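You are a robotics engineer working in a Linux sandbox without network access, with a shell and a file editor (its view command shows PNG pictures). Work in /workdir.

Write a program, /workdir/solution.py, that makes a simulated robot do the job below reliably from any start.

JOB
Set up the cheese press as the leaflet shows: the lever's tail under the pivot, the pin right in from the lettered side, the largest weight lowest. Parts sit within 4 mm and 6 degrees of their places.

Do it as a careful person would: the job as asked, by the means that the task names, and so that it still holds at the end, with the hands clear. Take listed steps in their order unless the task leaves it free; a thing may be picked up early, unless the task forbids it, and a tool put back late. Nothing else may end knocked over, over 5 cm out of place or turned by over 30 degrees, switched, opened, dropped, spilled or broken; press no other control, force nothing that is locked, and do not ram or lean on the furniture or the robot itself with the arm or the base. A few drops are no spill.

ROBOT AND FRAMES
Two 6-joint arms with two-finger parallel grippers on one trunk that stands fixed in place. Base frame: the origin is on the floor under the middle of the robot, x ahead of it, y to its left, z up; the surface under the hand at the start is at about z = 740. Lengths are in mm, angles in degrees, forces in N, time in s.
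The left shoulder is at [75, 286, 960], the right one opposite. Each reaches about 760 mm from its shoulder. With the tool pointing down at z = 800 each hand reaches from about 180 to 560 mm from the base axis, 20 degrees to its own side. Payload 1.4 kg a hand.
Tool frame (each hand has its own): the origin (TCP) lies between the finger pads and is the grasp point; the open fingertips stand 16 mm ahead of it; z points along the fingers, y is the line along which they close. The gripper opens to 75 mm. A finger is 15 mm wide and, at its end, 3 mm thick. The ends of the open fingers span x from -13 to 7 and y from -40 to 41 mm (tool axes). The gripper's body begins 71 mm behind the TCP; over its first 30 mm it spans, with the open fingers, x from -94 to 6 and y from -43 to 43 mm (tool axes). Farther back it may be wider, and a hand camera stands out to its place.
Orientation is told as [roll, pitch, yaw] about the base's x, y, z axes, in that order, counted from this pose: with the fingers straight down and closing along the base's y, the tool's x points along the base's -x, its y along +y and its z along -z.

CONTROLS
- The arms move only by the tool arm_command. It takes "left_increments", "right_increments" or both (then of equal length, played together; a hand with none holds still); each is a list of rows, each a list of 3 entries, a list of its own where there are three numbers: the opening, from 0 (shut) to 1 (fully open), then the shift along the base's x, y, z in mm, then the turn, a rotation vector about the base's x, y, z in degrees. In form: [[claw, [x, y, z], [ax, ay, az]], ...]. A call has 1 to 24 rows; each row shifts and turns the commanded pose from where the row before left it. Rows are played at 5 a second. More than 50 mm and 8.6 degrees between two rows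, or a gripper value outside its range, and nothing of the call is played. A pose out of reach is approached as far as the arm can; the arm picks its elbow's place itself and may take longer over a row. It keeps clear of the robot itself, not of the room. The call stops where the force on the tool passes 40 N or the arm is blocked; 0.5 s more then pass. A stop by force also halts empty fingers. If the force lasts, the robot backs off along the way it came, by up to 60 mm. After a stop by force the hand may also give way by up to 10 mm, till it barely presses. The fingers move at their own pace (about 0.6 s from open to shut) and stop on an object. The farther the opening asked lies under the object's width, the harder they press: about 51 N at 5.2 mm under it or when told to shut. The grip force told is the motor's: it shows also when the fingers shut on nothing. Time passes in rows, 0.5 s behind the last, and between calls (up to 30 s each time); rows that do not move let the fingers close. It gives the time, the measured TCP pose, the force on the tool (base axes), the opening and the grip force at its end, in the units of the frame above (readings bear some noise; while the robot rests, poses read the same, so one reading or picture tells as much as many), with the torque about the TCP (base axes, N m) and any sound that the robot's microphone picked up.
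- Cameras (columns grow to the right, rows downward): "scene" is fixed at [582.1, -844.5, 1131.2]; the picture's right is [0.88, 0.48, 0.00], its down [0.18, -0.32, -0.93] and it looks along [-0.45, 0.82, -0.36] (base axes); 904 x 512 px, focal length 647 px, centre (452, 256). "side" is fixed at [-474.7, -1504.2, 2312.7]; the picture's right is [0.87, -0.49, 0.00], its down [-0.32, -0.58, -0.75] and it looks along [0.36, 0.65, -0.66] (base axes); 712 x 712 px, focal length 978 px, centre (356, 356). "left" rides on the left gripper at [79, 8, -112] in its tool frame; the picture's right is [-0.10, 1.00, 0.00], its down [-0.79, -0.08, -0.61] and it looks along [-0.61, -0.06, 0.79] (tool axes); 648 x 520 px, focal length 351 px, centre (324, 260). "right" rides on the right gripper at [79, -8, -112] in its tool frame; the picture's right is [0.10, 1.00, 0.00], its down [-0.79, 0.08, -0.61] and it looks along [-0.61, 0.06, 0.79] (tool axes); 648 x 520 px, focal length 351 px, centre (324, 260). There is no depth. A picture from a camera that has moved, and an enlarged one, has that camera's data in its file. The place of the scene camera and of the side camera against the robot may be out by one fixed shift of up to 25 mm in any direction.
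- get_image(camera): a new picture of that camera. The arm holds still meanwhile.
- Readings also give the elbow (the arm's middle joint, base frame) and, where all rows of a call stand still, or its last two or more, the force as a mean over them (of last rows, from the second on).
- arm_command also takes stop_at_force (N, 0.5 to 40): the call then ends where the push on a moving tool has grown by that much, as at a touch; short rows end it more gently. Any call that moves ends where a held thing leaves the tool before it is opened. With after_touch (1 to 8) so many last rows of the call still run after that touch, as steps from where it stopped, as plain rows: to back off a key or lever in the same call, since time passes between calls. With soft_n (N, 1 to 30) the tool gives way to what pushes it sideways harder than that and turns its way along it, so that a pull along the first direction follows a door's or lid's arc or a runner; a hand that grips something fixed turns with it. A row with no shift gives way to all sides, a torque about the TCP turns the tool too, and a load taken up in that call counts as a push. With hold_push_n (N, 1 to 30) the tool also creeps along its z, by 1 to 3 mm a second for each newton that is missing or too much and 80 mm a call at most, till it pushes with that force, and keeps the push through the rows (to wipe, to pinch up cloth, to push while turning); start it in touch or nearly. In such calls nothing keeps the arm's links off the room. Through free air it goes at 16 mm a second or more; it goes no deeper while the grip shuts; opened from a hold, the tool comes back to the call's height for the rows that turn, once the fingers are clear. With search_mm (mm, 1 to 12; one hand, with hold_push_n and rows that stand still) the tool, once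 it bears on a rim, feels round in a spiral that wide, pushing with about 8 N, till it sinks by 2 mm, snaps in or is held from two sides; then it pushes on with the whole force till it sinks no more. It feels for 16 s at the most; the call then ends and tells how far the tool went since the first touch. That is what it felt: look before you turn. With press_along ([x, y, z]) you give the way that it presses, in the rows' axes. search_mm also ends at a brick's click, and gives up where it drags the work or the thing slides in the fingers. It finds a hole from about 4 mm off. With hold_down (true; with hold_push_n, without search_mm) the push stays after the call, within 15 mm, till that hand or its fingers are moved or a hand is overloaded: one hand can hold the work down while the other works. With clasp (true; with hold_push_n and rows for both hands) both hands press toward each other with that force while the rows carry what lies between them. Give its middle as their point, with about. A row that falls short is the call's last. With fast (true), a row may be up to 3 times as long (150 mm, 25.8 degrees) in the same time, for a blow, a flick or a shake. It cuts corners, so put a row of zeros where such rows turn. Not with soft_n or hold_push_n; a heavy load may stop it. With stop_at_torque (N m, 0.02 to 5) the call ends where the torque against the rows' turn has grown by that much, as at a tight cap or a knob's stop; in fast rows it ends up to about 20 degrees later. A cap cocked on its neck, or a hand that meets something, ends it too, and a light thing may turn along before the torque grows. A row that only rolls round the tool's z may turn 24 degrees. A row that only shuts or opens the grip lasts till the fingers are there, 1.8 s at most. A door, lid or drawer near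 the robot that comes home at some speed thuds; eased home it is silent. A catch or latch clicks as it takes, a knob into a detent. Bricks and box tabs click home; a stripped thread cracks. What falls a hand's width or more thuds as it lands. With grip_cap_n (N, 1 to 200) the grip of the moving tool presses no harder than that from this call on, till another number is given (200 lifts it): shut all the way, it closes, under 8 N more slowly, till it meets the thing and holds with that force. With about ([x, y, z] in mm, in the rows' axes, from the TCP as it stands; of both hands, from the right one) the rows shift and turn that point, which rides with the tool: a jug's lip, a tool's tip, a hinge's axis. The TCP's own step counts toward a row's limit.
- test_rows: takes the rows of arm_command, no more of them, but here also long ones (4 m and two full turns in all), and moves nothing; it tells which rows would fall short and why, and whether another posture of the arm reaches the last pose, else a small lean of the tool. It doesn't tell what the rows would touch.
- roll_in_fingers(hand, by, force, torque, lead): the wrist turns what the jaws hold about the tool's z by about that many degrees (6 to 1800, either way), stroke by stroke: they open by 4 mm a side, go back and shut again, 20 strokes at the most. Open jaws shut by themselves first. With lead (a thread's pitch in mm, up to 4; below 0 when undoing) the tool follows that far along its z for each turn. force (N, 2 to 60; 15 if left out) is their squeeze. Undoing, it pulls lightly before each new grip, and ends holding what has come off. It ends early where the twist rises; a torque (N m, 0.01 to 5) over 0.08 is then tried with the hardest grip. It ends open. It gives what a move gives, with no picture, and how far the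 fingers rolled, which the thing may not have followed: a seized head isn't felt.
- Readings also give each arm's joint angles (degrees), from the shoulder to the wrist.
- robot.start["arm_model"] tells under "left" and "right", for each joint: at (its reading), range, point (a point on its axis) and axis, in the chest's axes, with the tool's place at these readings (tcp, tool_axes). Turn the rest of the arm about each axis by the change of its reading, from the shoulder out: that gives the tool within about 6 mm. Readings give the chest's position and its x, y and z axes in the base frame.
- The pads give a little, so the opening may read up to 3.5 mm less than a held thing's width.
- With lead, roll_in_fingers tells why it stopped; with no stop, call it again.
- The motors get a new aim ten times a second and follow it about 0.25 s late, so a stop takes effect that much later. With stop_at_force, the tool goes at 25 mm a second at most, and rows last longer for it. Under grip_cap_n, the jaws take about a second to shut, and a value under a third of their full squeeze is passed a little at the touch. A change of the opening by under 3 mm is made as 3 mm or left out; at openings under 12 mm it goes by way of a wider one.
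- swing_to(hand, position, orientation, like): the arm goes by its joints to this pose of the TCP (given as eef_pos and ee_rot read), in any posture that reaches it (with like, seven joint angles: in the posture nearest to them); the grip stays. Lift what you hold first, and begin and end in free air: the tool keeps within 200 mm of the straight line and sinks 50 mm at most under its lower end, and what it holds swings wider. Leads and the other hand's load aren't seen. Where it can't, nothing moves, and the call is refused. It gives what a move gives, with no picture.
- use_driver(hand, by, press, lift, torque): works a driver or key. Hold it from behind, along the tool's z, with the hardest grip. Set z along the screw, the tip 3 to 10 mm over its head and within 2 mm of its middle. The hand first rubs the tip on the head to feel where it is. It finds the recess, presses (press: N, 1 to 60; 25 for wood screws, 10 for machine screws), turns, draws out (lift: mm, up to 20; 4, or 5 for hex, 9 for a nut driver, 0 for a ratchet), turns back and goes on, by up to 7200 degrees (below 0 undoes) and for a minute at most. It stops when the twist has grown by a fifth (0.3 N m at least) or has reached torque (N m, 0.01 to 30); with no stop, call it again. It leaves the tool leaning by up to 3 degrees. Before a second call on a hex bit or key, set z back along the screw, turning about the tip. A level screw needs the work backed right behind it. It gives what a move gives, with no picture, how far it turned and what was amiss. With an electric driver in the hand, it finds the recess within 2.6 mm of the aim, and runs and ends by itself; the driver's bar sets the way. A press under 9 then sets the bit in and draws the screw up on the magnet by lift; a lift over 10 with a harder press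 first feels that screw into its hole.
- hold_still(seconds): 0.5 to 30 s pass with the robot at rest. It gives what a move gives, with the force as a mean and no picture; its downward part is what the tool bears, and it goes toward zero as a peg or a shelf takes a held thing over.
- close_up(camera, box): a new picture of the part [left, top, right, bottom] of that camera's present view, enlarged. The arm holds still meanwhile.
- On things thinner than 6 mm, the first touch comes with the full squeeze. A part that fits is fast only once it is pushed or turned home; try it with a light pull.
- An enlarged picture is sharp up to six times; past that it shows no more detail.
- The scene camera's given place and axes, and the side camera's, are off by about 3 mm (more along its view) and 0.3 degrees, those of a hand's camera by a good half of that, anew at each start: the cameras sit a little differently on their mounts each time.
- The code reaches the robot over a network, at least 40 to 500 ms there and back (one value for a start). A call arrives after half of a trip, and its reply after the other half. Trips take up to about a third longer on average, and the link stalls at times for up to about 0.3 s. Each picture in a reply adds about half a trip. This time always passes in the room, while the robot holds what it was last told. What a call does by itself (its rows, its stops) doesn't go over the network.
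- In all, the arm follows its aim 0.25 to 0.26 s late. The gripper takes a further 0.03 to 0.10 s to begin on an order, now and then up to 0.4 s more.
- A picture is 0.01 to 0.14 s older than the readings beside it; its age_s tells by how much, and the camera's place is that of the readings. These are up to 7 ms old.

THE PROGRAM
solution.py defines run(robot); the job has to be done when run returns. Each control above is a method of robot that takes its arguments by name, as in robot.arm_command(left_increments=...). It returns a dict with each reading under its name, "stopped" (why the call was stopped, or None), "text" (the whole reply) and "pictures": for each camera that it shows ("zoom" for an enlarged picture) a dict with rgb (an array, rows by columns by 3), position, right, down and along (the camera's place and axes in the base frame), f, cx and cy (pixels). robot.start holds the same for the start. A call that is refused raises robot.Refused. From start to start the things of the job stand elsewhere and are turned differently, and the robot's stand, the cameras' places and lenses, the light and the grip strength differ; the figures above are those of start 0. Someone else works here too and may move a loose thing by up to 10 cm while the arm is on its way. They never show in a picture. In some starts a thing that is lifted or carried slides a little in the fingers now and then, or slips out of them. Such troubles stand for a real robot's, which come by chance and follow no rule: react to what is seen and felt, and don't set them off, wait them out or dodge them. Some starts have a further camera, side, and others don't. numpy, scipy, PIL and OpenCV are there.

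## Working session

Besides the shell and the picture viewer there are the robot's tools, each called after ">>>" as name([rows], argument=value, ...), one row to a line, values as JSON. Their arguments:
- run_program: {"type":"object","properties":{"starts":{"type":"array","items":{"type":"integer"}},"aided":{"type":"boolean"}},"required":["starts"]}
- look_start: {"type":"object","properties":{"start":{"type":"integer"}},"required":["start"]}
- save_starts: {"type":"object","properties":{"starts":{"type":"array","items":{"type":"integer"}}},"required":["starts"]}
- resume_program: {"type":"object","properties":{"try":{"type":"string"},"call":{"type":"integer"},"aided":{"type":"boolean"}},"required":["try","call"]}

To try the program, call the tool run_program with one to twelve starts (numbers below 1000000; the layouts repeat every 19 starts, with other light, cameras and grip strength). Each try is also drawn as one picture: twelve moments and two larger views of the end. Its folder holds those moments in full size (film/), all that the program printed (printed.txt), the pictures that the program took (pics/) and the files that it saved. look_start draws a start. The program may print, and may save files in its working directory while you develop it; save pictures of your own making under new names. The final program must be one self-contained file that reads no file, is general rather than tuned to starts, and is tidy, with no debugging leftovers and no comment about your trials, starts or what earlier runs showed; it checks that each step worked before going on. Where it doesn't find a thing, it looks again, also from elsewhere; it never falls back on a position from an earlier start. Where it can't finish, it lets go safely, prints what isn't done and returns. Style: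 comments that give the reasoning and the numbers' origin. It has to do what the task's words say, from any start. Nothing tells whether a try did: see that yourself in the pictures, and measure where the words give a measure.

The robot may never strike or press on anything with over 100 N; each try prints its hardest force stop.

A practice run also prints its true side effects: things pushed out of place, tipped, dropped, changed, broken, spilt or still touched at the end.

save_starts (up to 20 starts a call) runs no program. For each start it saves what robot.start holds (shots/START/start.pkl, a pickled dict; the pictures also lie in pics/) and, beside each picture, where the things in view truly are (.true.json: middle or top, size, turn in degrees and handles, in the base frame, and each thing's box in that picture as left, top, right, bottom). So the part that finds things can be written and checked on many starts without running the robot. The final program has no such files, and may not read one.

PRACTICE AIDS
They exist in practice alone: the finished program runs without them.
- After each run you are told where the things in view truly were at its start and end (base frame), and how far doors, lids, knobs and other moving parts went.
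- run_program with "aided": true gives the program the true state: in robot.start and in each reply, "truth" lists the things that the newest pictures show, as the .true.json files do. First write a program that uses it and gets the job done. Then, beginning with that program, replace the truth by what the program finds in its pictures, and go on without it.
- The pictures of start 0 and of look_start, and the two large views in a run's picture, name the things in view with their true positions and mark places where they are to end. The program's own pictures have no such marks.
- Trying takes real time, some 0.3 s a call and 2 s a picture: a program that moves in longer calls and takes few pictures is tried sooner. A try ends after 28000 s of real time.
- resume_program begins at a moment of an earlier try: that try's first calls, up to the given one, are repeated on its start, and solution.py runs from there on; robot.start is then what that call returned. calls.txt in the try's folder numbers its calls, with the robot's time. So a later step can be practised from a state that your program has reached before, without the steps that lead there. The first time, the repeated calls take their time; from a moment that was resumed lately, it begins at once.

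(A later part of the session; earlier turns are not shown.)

```bash
cd /workdir; cat src/d_view.py src/e_belief.py
```

```text
# ---------------------------------------------------------------------------------------- pictures

def thinned(rows, count):
    """At most so many rows, evenly chosen."""
    return rows[np.linspace(0, len(rows) - 1, min(count, len(rows))).astype(int)]


def hidden(points, eye, solids):
    """Which points the solids (shape, pose, margin) hide from the eye."""
    result = np.zeros(len(points), bool)
    for shape, pose, margin in solids:
        middle, rays = apply(pose, shape.middle) - eye, unit(points - eye)
        near = ~result & (norm(np.cross(rays, middle)) < shape.radius + margin)
        if near.any():
            into = inv(pose)
            result[near] = shape.hides(apply(into, points[near]), apply(into, eye), margin)
    return result


class View:
    """A picture, with the posture that the arms had when it was taken.  Points are in camera axes."""
    FAINT = 1.5     # a slope of so many Lab units a pixel counts as half an edge; grain stays under 1

    def __init__(self, camera, picture, posture, cast=1.0):
        self.camera, self.posture = camera + ' camera', posture
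        self.focal, self.centre = picture['f'], np.array([picture['cx'], picture['cy']]) - 0.5
        self.lab = cv2.cvtColor(np.float32(picture['rgb'] / cast / 255).clip(0, 1), cv2.COLOR_RGB2Lab)
        self.size = np.array(self.lab.shape[1::-1])

    def project(self, points):
        return points[..., :2] * (self.focal / np.maximum(points[..., 2:], 1)) + self.centre

    def shows(self, points):
        pixels = self.project(points)
        return (points[..., 2] > 30) & ((pixels > 3) & (pixels < self.size - 4)).all(-1)

    @staticmethod
    def read(image, pixels, border=cv2.BORDER_CONSTANT):
        """The image's values at rows of pixels."""
        pixels = pixels.astype(np.float32)
        return np.concatenate([cv2.remap(image, pixels[i:i + 30000], None, cv2.INTER_LINEAR, borderMode=border)
                               for i in range(0, len(pixels), 30000)])

    @lru_cache(maxsize=4)
    def smooth(self, blur):
        """The picture blurred, with hue counting for more than shade."""
        return cv2.GaussianBlur(self.lab * np.float32([1, 1.5, 1.5]), (0, 0), blur)

    @lru_cache(maxsize=12)
    def field(self, blur):
        """Edge direction as cosine and sine of its double angle, of length 1 at a clear edge."""
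        image = self.smooth(0.6 * blur)
        u, v = cv2.Sobel(image, -1, 1, 0) / 8, cv2.Sobel(image, -1, 0, 1) / 8
        power = (u * u + v * v).sum(2, keepdims=True) + self.FAINT ** 2 * min(1, 2.5 / blur) ** 2
        field = np.dstack([(u * u - v * v).sum(2), (2 * u * v).sum(2)]) / power
        return cv2.GaussianBlur(field, (0, 0), 0.5 * blur)

    @lru_cache(maxsize=9)
    def colour(self, name):
        """1 where the picture has the thing's colour."""
        return cv2.inRange(cv2.GaussianBlur(self.lab, (0, 0), 1), *zip(*COLOURS[name])) / np.float32(255)

    def edge_near(self, pixels, normals, reach):
        """Offset along each normal of the nearest clear edge, and its clearness from 0 to 1."""
        blur = max(0.7, round(reach / 4, 1))
        steps = np.linspace(-reach, reach, 21)
        along, across = normals[:, None, ::-1] * [blur, -blur], normals[:, None] * blur
        line = pixels[:, None] + steps[:, None] * normals[:, None]
        rise = sum(sign * self.read(self.smooth(blur), line + sign * across + k * along, cv2.BORDER_REPLICATE)
                   for sign in (1, -1) for k in (-2, 0, 2))
        rise = norm(rise) / 3
        before, at, after = rise[:, :-2], rise[:, 1:-1], rise[:, 2:]
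        clear = ((at >= before) & (at > after)) * at ** 2 / (at ** 2 + (4 * self.FAINT) ** 2)
        best = np.arange(len(at)), (clear * np.exp(-2 * (steps[1:-1] / reach) ** 2)).argmax(1)
        vertex = 0.5 * (before - after)[best] / np.minimum((before - 2 * at + after)[best], -1e-6)
        return steps[1:-1][best[1]] + reach / 10 * vertex.clip(-1, 1), clear[best]


class Outline:
    """The edges and the skin of a shape that a picture shows, at a pose in camera axes."""

    def __init__(self, view, shape, pose, solids=(), count=400):
        edges = shape.edges_from(inv(pose)[:3, 3])
        points, tangents = apply(pose, edges[:, :3]), edges[:, 3:6] @ pose[:3, :3].T
        strides = view.project(points + shape.FINE * tangents) - view.project(points)
        length = np.cumsum(norm(strides) * view.shows(points))
        self.spacing = max(3.0, length[-1] / count)
        keep = np.flatnonzero(np.diff(length // self.spacing, prepend=0))
        eye, itself = np.zeros(3), (shape, pose, -0.3)
        keep = keep[~hidden(points[keep], eye, [itself, *solids])]
        self.points, self.weights = points[keep], edges[keep, 6]
        self.across = self.weights * (abs(edges[keep, 3]) < 0.7)    # of the edges that do not run along x
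        self.normals = unit(strides[keep, ::-1] * [-1, 1])
        self.doubled = np.c_[self.normals[:, 0] ** 2 - self.normals[:, 1] ** 2, 2 * self.normals.prod(1)]
        self.length = self.spacing * self.weights.sum()     # in pixels
        skin = apply(pose, thinned(shape.paint, count // 2))
        skin = skin[~hidden(skin, eye, [itself])]
        self.skin = skin[view.shows(skin) & ~hidden(skin, eye, solids)]
        self.share = len(self.skin) / max(len(skin), 1)     # so much of the shape is in plain view
        self.view, self.origin = view, pose[:3, 3]

    def reach(self):
        """How far the edges spread across the line of sight; their size in the picture tells their distance."""
        middle = self.points.mean(0)
        return norm(np.cross(self.points - middle, unit(middle))).max()

    def slopes(self, points):
        """How the pixels of points move with a shift and a turn of the shape: (n, 2, 6)."""
        x, y, z = points.T
        pinhole = np.moveaxis([[1 / z, 0 * z, -x / z ** 2], [0 * z, 1 / z, -y / z ** 2]], 2, 0) * self.view.focal
        return np.dstack([pinhole, np.radians(np.cross((points - self.origin)[:, None], pinhole))])

    def normal_slopes(self):
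        return np.einsum('ni,nij->nj', self.normals, self.slopes(self.points))

    def edge_score(self, pixels, blur, mask=None):
        """From -1 to 1: how well the edges, put at each row of pixels, lie along those of the picture."""
        blur = 2 ** (round(2 * np.log2(max(blur, 1))) / 2)      # in half octaves, so that fields can be reused
        field, weights = self.view.read(self.view.field(blur), pixels), self.weights / self.weights.sum()
        if mask is None:
            return field.reshape(len(pixels), -1) @ (self.doubled * weights[:, None]).ravel()
        seen = self.view.read(mask, pixels)
        return (np.einsum('pnk,nk->pn', field, self.doubled) * seen) @ weights / np.sqrt(np.maximum(seen @ weights, 0.2))


class Fit:
    """A thing's pose in camera axes, fitted to a picture from a guess with a covariance."""
    LEAST = 40      # pixels of edge that a fit needs

    def __init__(self, view, name, guess, cov, solids):
        self.view, self.name, self.solids = view, name, solids
        self.pose, self.quality = guess, 0.0
        self.shape = solids_shape(name, view)
        if self.search(cov) and self.refine(guess, np.linalg.inv(cov)):
            self.judge()

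    def trace(self, count):
        self.outline = Outline(self.view, self.shape, self.pose, self.solids, count)
        self.length, self.share = self.outline.length, self.outline.share
        return self.length > self.LEAST

    def search(self, cov):
        """Try poses at random, then ever closer round the best ones in an ever sharper picture."""
        if not self.trace(300):
            return False
        view, outline, random = self.view, self.outline, np.random.default_rng(0)
        root = np.linalg.cholesky(cov)
        _, spreads, axes = np.linalg.svd(outline.normal_slopes() @ root, full_matrices=False)
        spreads, root = spreads / np.sqrt(len(outline.points)), root @ axes.T
        skin = thinned(outline.skin, 30)
        points = np.vstack([outline.points, skin])
        pixels, slopes = view.project(points), (outline.slopes(points) @ root).reshape(-1, len(spreads))
        blur, n = np.clip(spreads[0] / 2.5, 1.4, 8), len(outline.points)
        tries = 1.4 * random.normal(size=(int(np.clip(150 * np.prod(1 + spreads / blur), 400, 5000)), len(spreads)))
        for blur in np.maximum(blur / 1.6 ** np.arange(2 + int(np.log(blur / 1.4) / np.log(1.6))), 1.4):
            moved = pixels + (tries @ slopes.T).reshape(len(tries), -1, 2)
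            score = outline.edge_score(moved[:, :n], blur) - 0.004 * (tries ** 2).sum(1)
            if len(skin):
                score += 0.2 * view.read(view.colour(self.name), moved[:, n:]).mean(1)
            best = tries[np.argsort(-score)[:25]]
            jitter = random.normal(size=(24, *best.shape)) * np.minimum(0.6, 0.5 * blur / (spreads + 1e-9))
            tries = np.vstack([best, *(best + jitter)])
        self.pose = nudged(self.pose, root @ best[0])
        return True

    def refine(self, guess, stiffness):
        """Pull the outline onto the nearest edges; keep the equations for the filter."""
        for reach in (4, 3, 2.5, 2.5):
            if not self.trace(500):
                return False
            outline = self.outline
            # Edges are found to half a pixel, and the models are true to 0.25 mm.
            noise = np.hypot(0.5, 0.25 * self.view.focal / np.median(outline.points[:, 2]))
            reach *= max(1, noise / 0.8)
            offsets, clear = self.view.edge_near(self.view.project(outline.points), outline.normals, reach)
            weights = outline.weights * clear / (1 + (2.5 * offsets / reach) ** 2) ** 2
            # Neighbours along an edge err alike, so all points together count as 40 at the most.
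            weights = np.sqrt(weights / (1 + weights.sum() / 40))[:, None] / noise
            rows = np.linalg.qr(weights * np.c_[outline.normal_slopes(), offsets], mode='r')
            self.slopes, self.offsets, self.at = rows[:6, :6], rows[:6, 6], self.pose
            pull = self.slopes.T @ self.offsets - stiffness @ difference(guess, self.pose)
            self.pose = nudged(self.pose, np.linalg.solve(self.slopes.T @ self.slopes + stiffness, pull))
        self.met = clear * np.exp(-(offsets / (2 * noise)) ** 2)
        return True

    def judge(self):
        view, outline = self.view, self.outline
        self.edges = np.average(self.met, weights=outline.weights)
        self.aligned = outline.edge_score(view.project(outline.points)[None], 1.4)[0]
        self.colour = view.read(view.colour(self.name), view.project(outline.skin)[None]).mean() if len(outline.skin) > 4 else 0.5
        self.quality = (self.edges + self.aligned) / 2 * min(1, 0.6 + self.colour)

    def telling(self):
        """The lever's bar fits anywhere along itself and either way round; only its spike and its ends tell."""
        across = self.outline.across
        return self.name != 'lever' or across.sum() * self.outline.spacing > 100 and self.met @ across > 0.45 * across.sum()


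def solids_shape(name, view):
    return hand_shape(view.posture[name][1]) if name in HANDS else SHAPES[name]


# ------------------------------------------------------------------------------------------ belief

def tool_pose(reading, hand):
    turn = Rotation.from_euler('xyz', reading[hand + '_ee_rot'], degrees=True).as_matrix()
    return frame(reading[hand + '_eef_pos'], turn @ DOWN)


def camera_pose(picture):
    return frame(picture['position'], np.transpose([picture['right'], picture['down'], picture['along']]))


def cast_of(start, camera):
    """How strongly a camera shows red, green and blue, told by the grey bodies of the hands."""
    picture, body = start['pictures'][camera], Shape().box([-60, -25, -95], [0, 25, -70]).skin
    view = View(camera, picture, None)
    points = np.vstack([apply(inv(camera_pose(picture)) @ tool_pose(start, hand), body)
                        for hand in HANDS if camera in (hand, 'scene')])
    if view.shows(points).sum() < 100:
        return 1.0
    greys = view.read(picture['rgb'], view.project(points[view.shows(points)])[None])[0] + 1.0
    return np.median(greys / greys.mean(1, keepdims=True), 0)


def spread(shift, turn):
    """Covariance of a pose from the standard deviations (one or three) of its shift and its turn."""
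    return np.diag(np.r_[np.ones(3) * shift, np.ones(3) * turn] ** 2)


class Belief:
    """A Kalman filter over a tree of poses: things, tools and cameras, each given against its parent.

    A tool hangs on its arm's root by the joint readings, which are off by an offset and by a sag that
    grows with the load's lever.  What these two do not explain is the tool's own small pose.
    """
    WOBBLE = spread(1.0, 0.25)  # the play and flex of the links, which offset and sag leave out
    GATE = 45.0                 # chi-square of up to six values; past it a measurement is no mere noise

    def __init__(self, start):
        self.chest = frame(start['chest position'], np.transpose(start['chest axes']))
        self.chains = {hand: Chain(start['arm_model'][hand], self.chest) for hand in HANDS}
        self.posture = self.posture_of(start)
        self.mean, self.parent, self.slot, self.cov = {}, {}, {}, np.zeros((0, 0))
        # Spreads follow the task's figures for the cameras and the readings.
        self.set('scene camera', camera_pose(start['pictures']['scene']), spread(15, 0.3))
        for hand, side in HANDS.items():
            self.set(hand + ' root', frame(), spread(6, 0.3))
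            self.set(hand + ' offsets', np.zeros(6), spread(1.2, 3))
            self.set(hand + ' sag', np.zeros(6), spread(0.5, 0.5))
            self.set(hand, frame(), self.WOBBLE)
            mount = inv(tool_pose(start, hand)) @ camera_pose(start['pictures'][hand])
            self.set(hand + ' camera', mount, spread(1.8, 0.2), hand)
            # The tool's place is read about right in the middle of the work, whatever the offsets are.
            middle = frame([400, 300 * side, 880], DOWN)
            twists = self.jacobian(hand, self.chains[hand].solve(middle)[0])
            moves = twists[:3] + np.cross(twists[3:].T, middle[:3, 3]).T
            root = self.slot[hand + ' root'][:3]
            moves[:, root] = 0
            self.transform(root, np.eye(len(self.cov))[root] - moves)

    def posture_of(self, reading):
        """Joint angles and opening of each arm; the pose is read more finely than the joints are."""
        return {hand: (self.chains[hand].solve(tool_pose(reading, hand))[0], reading[hand + '_opening'])
                for hand in HANDS}

    def assume(self, posture):
        """Take up a new posture.

        A tool's own small pose is forgotten over some 15 degrees of joint travel, and a part of it
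        (the 0.3 mm of noise in the readings) with any move.
        """
        for hand in HANDS:
            travel = np.abs(posture[hand][0] - self.posture[hand][0]).max()
            kept = 0.95 * np.exp(-travel / 15) if travel > 0.005 else 1.0
            self.mean[hand] = between(frame(), self.mean[hand], kept)
            self.transform(self.slot[hand], kept * np.eye(len(self.cov))[self.slot[hand]])
            self.loosen(hand, (1 - kept ** 2) * self.WOBBLE)
        self.posture = posture

    def set(self, node, mean, cov, parent=None):
        """Enter a node anew, unrelated to the others."""
        if node not in self.slot:
            self.slot[node] = len(self.cov) + np.arange(6)
            self.cov = block_diag(self.cov, cov)
        self.cov[self.slot[node]] = self.cov[:, self.slot[node]] = 0
        self.mean[node], self.parent[node] = mean, parent
        self.loosen(node, cov)

    def loosen(self, node, cov, about=None):
        """Add doubt to a node's pose; its turn is about the node's origin, or about this point of its parent."""
        if about is not None:
            lever = twist_map(about - self.mean[node][:3, 3], np.eye(3))
            lever[3:, 3:] = np.eye(3)
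            cov = lever @ cov @ lever.T
        self.cov[np.ix_(self.slot[node], self.slot[node])] += cov

    def transform(self, slots, rows):
        """Make these errors linear functions of all errors."""
        self.cov[slots] = rows @ self.cov
        self.cov[:, slots] = self.cov @ rows.T

    def copy(self):
        twin = copy.copy(self)
        twin.mean, twin.parent, twin.slot, twin.cov = dict(self.mean), dict(self.parent), dict(self.slot), self.cov.copy()
        return twin

    def things(self):
        return [name for name in self.mean if name in SHAPES]

    def levers(self, hand, joints):
        """The lever of a load at the tool about each joint, in units of 400 mm."""
        points, axes = self.chains[hand].lines(joints)
        return (np.cross(self.chains[hand].tool(joints)[..., None, :3, 3] - points, -Z) * axes).sum(-1) / 400

    def bent(self, hand, joints):
        """The true joint angles for these readings."""
        return joints + self.mean[hand + ' offsets'] + self.mean[hand + ' sag'] * self.levers(hand, joints)

    def flange(self, hand, joints=None):
        joints = self.posture[hand][0] if joints is None else joints
        return self.mean[hand + ' root'] @ self.chains[hand].tool(self.bent(hand, joints))

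    def joints_for(self, hand, poses):
        """The joint readings at which the tool truly has these poses, and the reach to spare."""
        true, spare = self.chains[hand].solve(inv(self.mean[hand + ' root']) @ poses @ inv(self.mean[hand]))
        joints = true - self.mean[hand + ' offsets']
        return joints + true - self.bent(hand, joints), spare

    def parent_pose(self, node):
        return self.flange(node) if node in HANDS else self.pose(self.parent[node])

    def pose(self, node):
        return frame() if node is None else self.parent_pose(node) @ self.mean[node]

    def jacobian(self, node, joints=None):
        """Maps the errors of all nodes to this node's twist about the origin."""
        if node is None:
            return np.zeros((6, len(self.cov)))
        if node in HANDS:
            joints = self.posture[node][0] if joints is None else joints
            parent, root = self.flange(node, joints), self.mean[node + ' root']
            points, axes = self.chains[node].lines(self.bent(node, joints))
            points, axes = apply(root, points), np.radians(axes @ root[:3, :3].T)
            twists = self.jacobian(node + ' root')
            twists[:, self.slot[node + ' offsets']] = np.c_[np.cross(points, axes), axes].T
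            twists[:, self.slot[node + ' sag']] = twists[:, self.slot[node + ' offsets']] * self.levers(node, joints)
        else:
            parent, twists = self.parent_pose(node), self.jacobian(self.parent[node])
        twists[:, self.slot[node]] = twist_map(apply(parent, self.mean[node][:3, 3]), parent[:3, :3])
        return twists

    def relative(self, node, other):
        """A node's pose in another's axes, and the map from all errors to its shift and turn there."""
        pose, base = self.pose(node), self.pose(other)
        twists = self.jacobian(node) - self.jacobian(other)
        return inv(base) @ pose, np.linalg.solve(twist_map(pose[:3, 3], base[:3, :3]), twists)

    def attach(self, node, parent):
        """From now on the node moves with this parent."""
        self.mean[node], rows = self.relative(node, parent)
        self.parent[node] = parent
        self.transform(self.slot[node], rows)

    def relabel(self, node, likeness):
        """Turn a node's axes by one of its symmetries; what rests on it stays where it is."""
        children = [child for child in self.parent if self.parent[child] == node]
        for child in children:
            self.attach(child, None)
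        self.mean[node] = self.mean[node] @ likeness
        for child in children:
            self.attach(child, node)

    def update(self, node, other, at, slopes, offsets, noise):
        """Take in: slopes @ (the node's pose in the other's axes, less `at`) = offsets.  False if unlikely."""
        before = self.mean
        for rounds in range(3):
            pose, rows = self.relative(node, other)
            rows = slopes @ rows
            miss = offsets - slopes @ difference(at, pose) + (rows @ step if rounds else 0)
            weight = np.linalg.inv(rows @ self.cov @ rows.T + noise)
            gain = self.cov @ rows.T @ weight
            step = gain @ miss
            self.mean = {key: (nudged if mean.ndim == 2 else np.add)(mean, step[self.slot[key]])
                         for key, mean in before.items()}
        self.surprise = miss @ weight @ miss
        if self.surprise > self.GATE:
            self.mean = before
            return False
        self.cov = self.cov - gain @ rows @ self.cov
        self.cov = (self.cov + self.cov.T) / 2
        return True

    def observe(self, fit):
        """Take in a fit.  Its edges share errors of light and model, which more edges do not lessen."""
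        distance = norm(fit.at[:3, 3])
        sight = unit(fit.at[:3, 3])
        floor = spread(0.1 + 0.2 * distance / fit.view.focal, np.degrees(0.25 / fit.shape.radius))
        floor[:3, :3] += np.outer(sight, sight) * (0.2 * distance / fit.outline.reach()) ** 2
        noise = np.eye(6) + fit.slopes @ floor @ fit.slopes.T
        return self.update(fit.name, fit.view.camera, fit.at, fit.slopes, fit.offsets, noise)

    def constrain(self, node, other, pose, shift, turn):
        """Take in that the node has this pose in the other's axes, within these standard deviations."""
        return self.update(node, other, pose, np.eye(6), np.zeros(6), spread(shift, turn))
```

```bash
cd /workdir; cat src/j_job.py
```

```text
# ----------------------------------------------------------------------------------------- the job

class Job:
    # Tool poses (x, y, z, lean, yaw) from which the left hand sees its half of the table; the right hand
    # takes their mirror images.  They pass over the press's post and short of the leaflet.
    LOOKOUTS = [(330, 300, 1020, 15, 0), (400, 440, 1005, 0, -75), (440, 290, 1000, 0, -90), (400, 150, 1000, 0, -100)]
    PARKING = (260, 430, 1000, 0, 0)
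    CLEAR = 975.0   # at this height the tool is 50 mm over the post, the highest thing that it works near
    TROUBLES = 12   # so many things may go wrong with one part before the job is given up
    JAMS = 7        # so often a part is led to the same hole in one go
    FRICTION = 4.5  # by so much the aim can turn back before the joints follow
    # How a held part may slip from one picture to the next: most easily by pivoting between the pads.
    SLIP = spread([0.3, 0.2, 0.3], [0.25, 0.6, 0.25])
    # How far a touch may move a part in the press against the one below: a third of its play.
    PLAY = {**dict.fromkeys(ORDER, spread([0.4, 0.4, 0.05], [0.1, 0.1, 0.4])),
            'plunger': spread([0.3, 0.3, 0.5], [0.7, 0.7, 1.0]), 'lever': spread([0.3, 0.3, 0.15], [0.5, 0.7, 1.0])}

    def __init__(self, robot):
        self.robot, self.world = robot, World(robot.start)
        self.planner = Planner(self.world)
        self.arms = {hand: Arm(robot, self.world, hand) for hand in HANDS}
        self.casts = {camera: cast_of(robot.start, camera) for camera in (*HANDS, 'scene')}
        self.parked, self.lost, self.done = set(), set(), []
        self.hand = 'left'      # the hand at work
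        self.part = None        # the part that it is busy with
        self.held = None        # its grip, if it holds the part
        self.close = False      # whether it is down among the things
        self.lead = ORIGIN      # how far its aim has run ahead of the part since that last moved freely
        self.view = None        # the last picture
        self.mends = 8          # how often parts may still be put right that were in their places once

    @property
    def arm(self):
        return self.arms[self.hand]

    # Getting about

    @staticmethod
    def lookout(hand, x, y, z, lean, yaw):
        return frame([x, HANDS[hand] * y, z], rot(HANDS[hand] * yaw * Z) @ rot(-lean * Y) @ DOWN)

    def park(self, hand):
        if hand not in self.parked:
            way = self.planner.way(hand, self.lookout(hand, *self.PARKING), 75)
            self.arms[hand].opening = 75
            self.arms[hand].travel(way)
            self.parked.add(hand)

    def go_to(self, hand, tool, opening, short=0):
        """Travel to a tool pose, or stop so far short of it, with the other arm out of the way."""
        load = self.held and self.part
        for other in HANDS.keys() - {hand}:
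            self.park(other)
        self.hand = hand
        self.parked.discard(hand)
        way = self.planner.way(hand, tool, opening, load)
        while short and len(way) > 1 and norm(self.world.flange(hand, way[-1])[:3, 3] - tool[:3, 3]) < short:
            back = way[-2] - way[-1]
            way = way[:-1] if norm(back) < 2 else np.vstack([way[:-1], way[-1] + unit(back)])
        self.arm.opening = 0 if load else opening
        self.arm.travel(way)

    # Looking

    def picture(self, camera):
        picture = self.robot.get_image(camera=camera)['pictures'][camera]
        self.view = View(camera, picture, self.world.posture, self.casts[camera])
        return self.view

    def survey(self):
        """Look over the table with both hands, and find everything on it."""
        world, views = self.world, {hand: [] for hand in HANDS}
        for hand in reversed(HANDS):
            for lookout in self.LOOKOUTS:
                self.go_to(hand, self.lookout(hand, *lookout), 75)
                views[hand].append(self.picture(hand))
                world.support(self.view, hand, 0)   # the fingers tell how the camera sits
        self.park('left')
        left, right = views['left'] + views['right'], views['right'] + views['left']
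        scene, now = self.picture('scene'), world.posture
        # Large plain things come first and put the arms right.  The leaflet covers its own drawings of the small
        # parts, and the boards tell where those lie.
        stages = [((8, 3), [('mold', right), ('follower', right), ('pan', left), ('plate', left), ('lever', left)]),
                  ((0.5, 0.1), [('base', right[3::-1] + left[:4]), ('right board', right[:4]), ('left board', left[:4]),
                                ('leaflet', right + [scene])]),
                  ((2, 2), [(name, right + [scene]) for name in (*WEIGHTS, 'pin', 'plunger', 'holder')])]
        halves, area = {'right board': ((120, -640), (760, 0)), 'left board': ((120, 0), (760, 640))}, EVERYWHERE
        for doubt, wanted in stages:
            for name, pictures in wanted:
                if not world.find(name, pictures, searches(name, doubt, halves.get(name, area))):
                    self.lost.add(name)
            for view in right + [scene]:
                world.study(view)
            if 'right board' in world.mean:
                board = apply(world.pose('right board'), SHAPES['right board'].skin)[:, :2]
                area = board.min(0) - 30, board.max(0) + 30
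        world.assume(now)
        self.planner.fixtures += [(shape, world.pose(name)) for name, shape in RESTS.items() if name in world.mean]

    def look(self, name=None):
        """Take a picture with the hand at work; gives the fits.  The named part may have shifted a little."""
        if name:
            self.world.loosen(name, spread(0.3, 0.3))
        return self.world.study(self.picture(self.hand), self.lost)

    def zoom(self, camera, point, reach):
        """Take an enlarged picture that reaches so far to either side of a point; gives the fits."""
        whole = self.robot.start['pictures'][camera]
        point = apply(inv(self.world.pose(camera + ' camera')), point)
        size, scale = np.array(whole['rgb'].shape[1::-1]), whole['f'] / max(point[2], 1)
        half = size * np.clip(reach * scale / size[0], 1 / 12, 1 / 2)
        centre = np.clip(point[:2] * scale + [whole['cx'], whole['cy']], half, size - half)
        reply = self.robot.close_up(camera=camera, box=np.r_[centre - half, centre + half].round().astype(int).tolist())
        self.view = View(camera, reply['pictures']['zoom'], self.world.posture, self.casts[camera])
        return self.world.study(self.view, self.lost)

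    def glance(self, name):
        """Look at a thing and its surroundings with the scene camera, which sees them from another side."""
        return self.zoom('scene', apply(self.world.pose(name), SHAPES[name].middle), SHAPES[name].radius + 110)

    def seen(self, fits, name, doubt=spread(6, 8), about=None):
        """Whether the last picture shows the thing, if need be somewhat off its place."""
        if name in fits and fits[name].taken:
            return True
        twin = self.world.copy()
        twin.loosen(name, doubt, about)
        if twin.support(self.view, name, 0.1) <= 0:
            return False
        vars(self.world).update(vars(twin))
        return True

    def sees(self, name):
        """Whether a part is about where it was, by the hand's camera or else by the scene camera."""
        middle, reach = apply(self.world.pose(name), SHAPES[name].middle), SHAPES[name].radius + 30
        return (self.seen(self.look(name), name) or self.seen(self.zoom(self.hand, middle, reach), name, spread(1, 1))
                or self.seen(self.glance(name), name, spread(1, 1)))

    def searches_near(self, name):
        """Someone may move a thing by 100 mm.  One that was dropped may also lie on the press, up to its top."""
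        place = self.world.pose(name)[:2, 3]
        if name == 'base':
            return searches(name, (0.5, 0.1), (place - 130, place + 130))
        found, axis = searches(name, (3, 4), (place - 150, place + 150)), self.world.pose('base')[:2, 3]
        if norm(place - axis) < 130:
            top = max([0] + [self.world.pose(part)[2, 3] + SHAPES[part].skin[:, 2].max() - TABLE for part in self.done])
            for level in np.arange(top, 30, -25):
                found += searches(name, (12, 6), (axis - 60, axis + 60), level)
        return found

    def outlooks(self, name):
        """Pictures that may show a lost thing: from where the hand is, by the scene camera, then from the lookouts."""
        world, known = self.world, name in self.world.mean
        place = world.pose(name)[:3, 3] if known else np.array([400, 0, TABLE])

        def aside(entry):
            camera = self.lookout(entry[0], *entry[1]) @ world.mean[entry[0] + ' camera']
            return -unit(apply(inv(camera), place))[2] + 0.3 * (entry[0] != self.hand)

        self.look()
        yield self.view
        self.zoom('scene', place, SHAPES[name].radius + 130 if known else 1000)
        yield self.view
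        hands = [self.hand] if self.held else HANDS
        for hand, lookout in sorted(((hand, pose) for hand in hands for pose in self.LOOKOUTS), key=aside):
            with suppress(Failure):
                self.go_to(hand, self.lookout(hand, *lookout), 75)
                self.look()
                yield self.view

    def locate(self, name):
        """Find a thing anew: first near its last place, with ever less proof being asked for, then anywhere."""
        world, views = self.world, []
        near = self.searches_near(name) if name in world.mean else []
        for view in self.outlooks(name):
            views.insert(0, view)
            if len(views) < 6 and world.find(name, views, near, 1.5 * world.SURE / (2 + len(views)), 1):
                break
        else:
            if not world.find(name, views, searches(name, (0.5, 0.1) if name == 'base' else (3, 4)), world.SURE / 4):
                raise Failure(f'the {name} is nowhere to be seen')
        self.lost.discard(name)

    def lose(self, name, why):
        self.lost.add(name)
        raise Failure(f'the {name} {why}')

    # Leading a held part

    def tool_for(self, name, pose):
        """Where the tool has to be for the part that it holds to have this pose."""
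        return pose @ inv(self.world.relative(name, self.hand)[0])

    def miss(self, name, stop):
        """The shift of the stop's point and the turn that would bring the part there, in the stop's axes."""
        return difference(inv(stop.pose) @ self.world.pose(name) @ frame(stop.point), frame(stop.point))

    def excess(self, name, stop):
        """By how much the part is farther from a stop than it may be; to be past it is no fault."""
        miss = self.miss(name, stop)
        shift = miss[:3] - max(0, miss[:3] @ stop.out) * stop.out
        return max(*(abs(shift) - stop.slack), norm(miss[3:]) - 2.5)

    def station(self, name):
        """The number of the stop on its way home at which a part is; 0 if it is not in the press."""
        route = route_home(self.world, name, turn_now(self.world, name))
        gaps = [norm(self.miss(name, stop)) for stop in route]
        return np.argmin(gaps) if min(gaps) < 15 else 0

    def shake(self, name):
        """Allow for what a touch may have done to the parts in the press other than this one."""
        world = self.world
        for part in self.done:
            if part != name:
                world.loosen(part, self.PLAY[part])
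        if 'lever' in self.done and name != 'lever':
            # However the plunger moves, the lever's tail stays in the slot and under the pivot.
            tail = np.array([[0, 1, 0, 0, 0, np.radians(PIVOT[0])], [0, 0, 1, 0, -np.radians(PIVOT[0]), 0]])
            world.update('lever', 'base', frame((PIN_HEIGHT - 12) * Z), tail, np.array([0, 0.6]), np.eye(2) * 0.7 ** 2)
        if 'lever' in self.done and 'pin' not in self.lost:
            # A pin in both cheeks lies along their holes.  That tells its distance from a camera, and so its depth.
            pin = world.relative('pin', 'plunger')[0]
            if norm(pin[:3, 3] - HOLE) < 33:
                lean = np.degrees(np.cross(pin[:3, 0], Y * np.sign(pin[1, 0])))
                along = frame(HOLE + pin[1, 3] * Y, rot(lean) @ pin[:3, :3])
                world.constrain('pin', 'plunger', along, [0.6, 90, 0.6], [1.3, 90, 1.3])

    def watch(self, name, touch=False, point=ORIGIN):
        """Look at the held part, and at a point of it more closely if it is one of the small parts; gives the fits."""
        world = self.world
        world.loosen(name, self.SLIP * (4 if touch else 1), PAD)
        if touch:
            self.shake(name)
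        whole = fits = self.look()
        if name == 'pin':   # of which the whole picture shows too little
            fits = self.zoom(self.hand, apply(world.pose(name), point), 60)
        if not self.seen(fits, name, 10 ** 2 * self.SLIP, PAD):
            self.seen(fits, name, 25 ** 2 * self.SLIP, PAD)
        if self.close and name in ('plunger', 'lever', *WEIGHTS):
            self.zoom(self.hand, apply(world.pose(name), point), 60)
        return whole

    def step(self, name, stop, least=0, most=np.inf):
        """Move the held part towards a stop, advancing by no less and no more than so much.

        The joints stick and slip, so small corrections overshoot: they are made only in part.
        """
        change = self.miss(name, stop)
        ahead = -change[:3] @ stop.out
        across = change[:3] + ahead * stop.out
        change[:3] = across - unit(across) * min(0.3 * norm(across), 0.5) - np.clip(ahead, least, most) * stop.out
        change[3:] -= unit(change[3:]) * min(norm(change[3:]), 0.4)
        now = inv(stop.pose) @ self.world.pose(name) @ frame(stop.point)
        aim = stop.pose @ nudged(now, change)
        self.arm.glide(self.tool_for(name, aim @ frame(-stop.point)))
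        self.watch(name, stop.tight or least < 0, stop.point)
        self.lead = self.lead + aim[:3, 3] - apply(self.world.pose(name), stop.point)

    def relax(self):
        """Take back the aim's lead, with which the arm presses like a spring, as far as friction does not hold it."""
        spring = self.lead - drawn(ORIGIN, self.lead, self.FRICTION)
        if norm(spring) > 1.5:
            self.lead = self.lead - spring
            self.arm.send([np.r_[-spring / 3, ORIGIN]] * 3)

    def freed(self):
        """The part has moved freely.  If that was upwards, the aim has to cross the friction again on the way down."""
        self.lead = np.clip(self.lead[2], 0, self.FRICTION) * Z

    def reach(self, name, aim):
        """Bring the held part to the stop that aim() gives; False if something holds it up.

        Each mm of lead presses with 2.5 N from above, and with a fraction of that from the side.  The force
        readings bear up to 7 N of friction, so they are only a last guard.  In a hole, only the depth has to be met.
        """
        for tries in range(5):
            self.step(name, aim(), most=3 if tries and aim().tight else np.inf)
            if norm(self.arm.force * [0.6, 0.6, 1]) > 14:
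                return False
            if self.excess(name, aim()) < 0 or aim().tight and norm(self.lead * [0.3, 0.3, 1]) > 5.5:
                break
        stop = aim()
        return self.excess(name, stop._replace(slack=np.maximum(stop.slack, LOOSE * stop.tight * (stop.out == 0)))) < 1.5

    def retreat(self, name, route, index, first):
        """Lead the held part back from before one stop to an earlier one.  If it sticks, it can be left there."""
        self.relax()
        for back in range(index - 1, first - 1, -1):
            for tries in range(4):
                if self.miss(name, route()[back])[:3] @ route()[back].out < 2.5:
                    break
                self.step(name, route()[back], least=-np.inf)
            else:
                if route()[back].tight:
                    self.let_go(name, SUPPORTS[name])
                    raise Failure(f'the {name} sticks')
        self.freed()

    def cramped(self, name, stops):
        """Whether the part has slid so far in the fingers that the hand would strike something at these stops."""
        grip = self.held._replace(pose=self.world.relative(self.hand, name)[0])
        if norm(difference(self.held.pose, grip.pose)) < 5:
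            return False
        poses = thinned(np.array([stop.pose for stop in stops]), 4)
        return np.isinf(self.planner.handling(self.hand, name, poses[None], [grip], opening_to_leave)).any()

    def feed(self, name, route, index=1):
        """Lead the held part through the stops of route(), which follows what the pictures show.

        Where it is held up, it goes back and tries again, ever farther to one side or another.  Just short
        of its seat it is better let go: then it lines itself up, and can be pushed on with a new grip.
        """
        tight, jams, aside = [stop.tight for stop in route()], 0, ORIGIN

        def aim():
            stop, *onward = route()[index:]
            if onward and self.cramped(name, [stop, *onward]):
                raise Failure(f'the {name} has slid in the fingers')
            return stop._replace(pose=stop.pose @ frame(aside * (stop.out == 0)))

        while index < len(tight):
            if self.reach(name, aim) or index == len(tight) - 1:
                if tight[index]:
                    aside = ORIGIN
                else:
                    self.freed()
                if tight[index + 1:index + 3] == [False, True]:
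                    self.glance(name)
                index += 1
                continue
            jams += 1
            if jams == self.JAMS:
                raise Failure(f'the {name} does not go in')
            aside = 0.35 * (jams - 1) * np.cos(2.4 * jams + np.array([0, np.pi / 2, 0]))
            gate = max(i for i in range(1, index + 1) if not tight[i])
            first = gate if gate == 1 or tight[gate - 1] else gate - 1
            self.retreat(name, route, index, first)
            index = first

    # The steps with one part

    def take(self, name, whim):
        """Go to a part, steering by sight, and grip it."""
        world, self.part = self.world, name
        plan = self.planner.choose(name, whim=whim)
        grip, opening = plan.grip, opening_to_take(plan.grip.width)
        world.relabel(name, plan.likeness)
        self.go_to(plan.hand, backed(world.pose(name) @ grip.pose, HOVER), opening)
        try:
            for distance, down in ((22, False), (0, False), (0, True), (0, True)):
                if not self.sees(name) and not down:     # between the fingers it may well be hidden
                    self.lose(name, 'is not where it was')
                tool = backed(world.pose(name) @ grip.pose, distance)
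                if norm(world.pose(self.hand)[:3, 3] - tool[:3, 3]) < 1.5:
                    break
                self.close = True
                self.arm.glide(tool)
            width = self.arm.grip(0)
            if abs(width - grip.width + 1) > 5:
                self.arm.grip(opening)
                raise Failure(f'the fingers missed the {name}')
        except Failure:
            if not self.station(name):      # the outline may have caught on the edge of something beside it
                world.loosen(name, spread(8, 3))
            raise
        self.held, self.arm.gripped, self.lead = grip, width, ORIGIN
        world.attach(name, self.hand)
        world.loosen(name, spread([1, 1.5, 1], [2.5, 2, 2.5]), PAD)

    def bring(self, name, home):
        """Carry the held part to its place, or to where it is to be put down, and let go."""
        world = self.world
        self.held = grip = self.held._replace(pose=world.relative(self.hand, name)[0])
        plan = self.planner.choose(name, (self.hand, grip), home)

        def route():
            return route_home(world, name, plan.pose) if plan.home else route_down(plan.pose)

        if plan.home:
            # Before going down to the press, see that nobody has moved it.
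            self.go_to(self.hand, self.tool_for(name, route()[0].pose), grip.width, 110)
            if not self.seen(self.watch(name), 'base', spread(3, 1)) and not self.seen(self.glance('base'), 'base', spread(3, 1)):
                self.lose('base', 'has moved')
        self.go_to(self.hand, self.tool_for(name, route()[0].pose), grip.width)
        self.close, self.lead = True, ORIGIN
        self.watch(name, point=route()[0].point)
        if plan.home and name == 'pin' and self.mends and fault(world, 'lever') > 1.6:
            # Only now is the lever seen from its side.  The pin would miss its hole, and has to wait.
            self.back_off(name)
            return self.bring(name, home=False)
        self.feed(name, route)
        self.let_go(name, SUPPORTS[name] if plan.home else None)

    def push_on(self, name):
        """Lead home a held part that is in the press already, after easing it back if it is free to go."""
        self.watch(name, touch=True)
        index, route = self.station(name), partial(route_home, self.world, name, turn_now(self.world, name))
        if trapped(self.world, name):
            last = len(route()) - 1
            if name == 'lever':
                self.retreat(name, route, last, last - 1)
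                self.reach(name, lambda: route()[last - 1])
                self.freed()
            self.feed(name, route, last)
        elif index:
            self.retreat(name, route, index, index - 1)
            self.feed(name, route, max(index - 1, 1))
        else:
            return
        self.let_go(name, SUPPORTS[name])

    def let_go(self, name, support):
        self.relax()
        width, self.held = self.held.width, None
        self.world.attach(name, support)
        fallen = name in FALLS and tilt_of(self.world.pose(name)) > 45      # then it has no flat foot, and settles
        self.world.loosen(name, spread(4, 6) if fallen else spread(0.8, 1.5))
        self.arm.grip(opening_to_leave(width))
        if support:
            self.shake(name)

    def rise(self, name):
        """Raise the hand as far as it reaches.  A held part that stands by the beam, or under it, is drawn out first."""
        world = self.world
        if self.held:
            out = BEAM + self.planner.WIDE - apply(inv(world.chest) @ world.pose(name), SHAPES[name].skin)[:, 0].min()
            if out > 5:     # under the beam, the lever has only 10 mm of room over it
                self.arm.glide(frame([out, 0, 6]) @ world.pose(self.hand))
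        tools = np.array([backed(world.pose(self.hand), height) for height in (HOVER, 30, 15, 0)])
        self.arm.glide(tools[np.isfinite(self.planner.strain(self.hand, tools)[0]).argmax()])

    def back_off(self, name):
        """Bring the hand into free air, with the part if it holds it, and see where the part is."""
        world = self.world
        if self.held and not self.arm.holds():
            self.held, self.arm.gripped = None, 0.0
            world.attach(name, None)
            self.lost.add(name)
        if not self.close:
            return
        if self.held and trapped(world, name):
            self.let_go(name, SUPPORTS[name])
        if self.held and self.station(name):
            self.retreat(name, partial(route_home, world, name, turn_now(world, name)), self.station(name) + 1, 1)
        self.close = False
        if world.pose(self.hand)[2, 3] < self.CLEAR:
            self.rise(name)
        if self.held:
            self.watch(name)
        elif name not in self.lost:
            near = self.seen(self.look(name), name)
            if not self.seen(self.glance(name), name, spread(0, 0) if near else spread(6, 8)) and not near:
                self.lose(name, 'is not where it was left')
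            if name == 'pin' and trapped(world, 'lever'):
                self.gauge_pin()

    def gauge_pin(self):
        """How deep the pin sits shows only from across it, which is not how the hand that brought it sees it."""
        vantage = self.planner.vantage(self.hand)
        if vantage:
            self.go_to(*vantage, 38)
            self.world.loosen('pin', spread(2.5 * Y, 0))
            self.look()
            self.zoom(self.hand, self.world.pose('pin')[:3, 3], 50)

    def install(self, name, limit=1.0):
        """Take a part to its place.  Whatever goes wrong, go on from what is then seen and felt.

        The limit of its fault is well within the job's, and widens a little each time that it is pushed on.
        """
        world, self.part, troubles, pushes, fits = self.world, name, 0, 0, 0
        for _ in range(3 * self.TROUBLES):
            try:
                self.back_off(self.part)
                for thing in ('base', name):
                    if thing in self.lost:
                        self.locate(thing)
                if self.held:
                    fits += 1
                    self.bring(self.part, home=fits < 3)
                elif fault(world, name) < limit + 0.1 * pushes:
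                    return self.accept(name)
                else:
                    if not self.station(name):
                        self.mend(ORDER[:ORDER.index(name)])
                    fits = 0
                    self.take(name, whim=max(0, pushes + troubles / 2 - 1.5))
                    if self.station(name) or trapped(world, name):
                        pushes += 1
                        self.push_on(name)
            except Failure as trouble:
                troubles, self.close, self.lead = troubles + 1, True, ORIGIN
                print(f'{name}: {trouble}')
            if max(troubles, pushes) > self.TROUBLES:
                break
        raise Failure(f'the {name} would not go to its place')

    def mend(self, parts):
        """Put right what later steps have pushed out of line; if that fails, it is not tried again.

        A pinned plunger is moved by way of the lever, which comes last because pushing the pin may swing it.
        Under the weights, the lever is only moved if it comes near the job's limit itself.
        """
        for part in ('pin', 'lever') if trapped(self.world, 'lever') else ('plunger', 'lever'):
            limit = 1.9 if part == 'lever' and 'large weight' in self.done else 1.3
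            if part in parts and self.mends and (part in self.lost or fault(self.world, part) > limit):
                mends, self.mends = self.mends, 0
                self.install(part, limit - 0.15)
                self.mends = mends - 1

    def accept(self, name):
        """A part in the stack stands level on the one below and within its gap, which sharpens the belief."""
        world = self.world
        world.attach(name, SUPPORTS[name])
        if name in STACK:
            below, height, _, gap = STACK[name]
            rise = height - (STACK[below][1] if below in STACK else 0)
            seat = frame(rise * Z, yaw_of(world.mean[name]) * Z)
            world.constrain(name, below, seat, [0.6 * gap, 0.6 * gap, 0.3], [0.3, 0.3, 90])
        if name not in self.done:
            self.done.append(name)

    def work(self):
        for name in ORDER:
            if name not in self.done:
                self.install(name)
        self.mend(ORDER)

    def withdraw(self):
        """Put down a part that is still held, if need be on what lies under it, and bring the hands clear."""
        for attempt in range(4):
            try:
                if self.held and attempt > 1:
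                    self.arm.lower()
                    self.let_go(self.part, None)
                self.back_off(self.part)
                if self.held:
                    self.bring(self.part, home=False)
                    self.back_off(self.part)
                for hand in HANDS:
                    self.park(hand)
                return
            except Failure as trouble:
                print(f'Clearing the hands: {trouble}')

    def undone(self):
        """The parts that a last look does not find in their places."""
        if self.done:
            self.glance('mold' if 'mold' in self.done else 'base')
        return [name for name in ORDER if name not in self.done or name in self.lost or fault(self.world, name) > 2]


def run(robot):
    job = Job(robot)
    try:
        job.survey()
        job.work()
    except Failure as trouble:
        print(f'Giving up: {trouble}')
    job.withdraw()
    undone = job.undone()
    print(f'Not done: {", ".join(undone)}' if undone else 'The cheese press is set up.')
```

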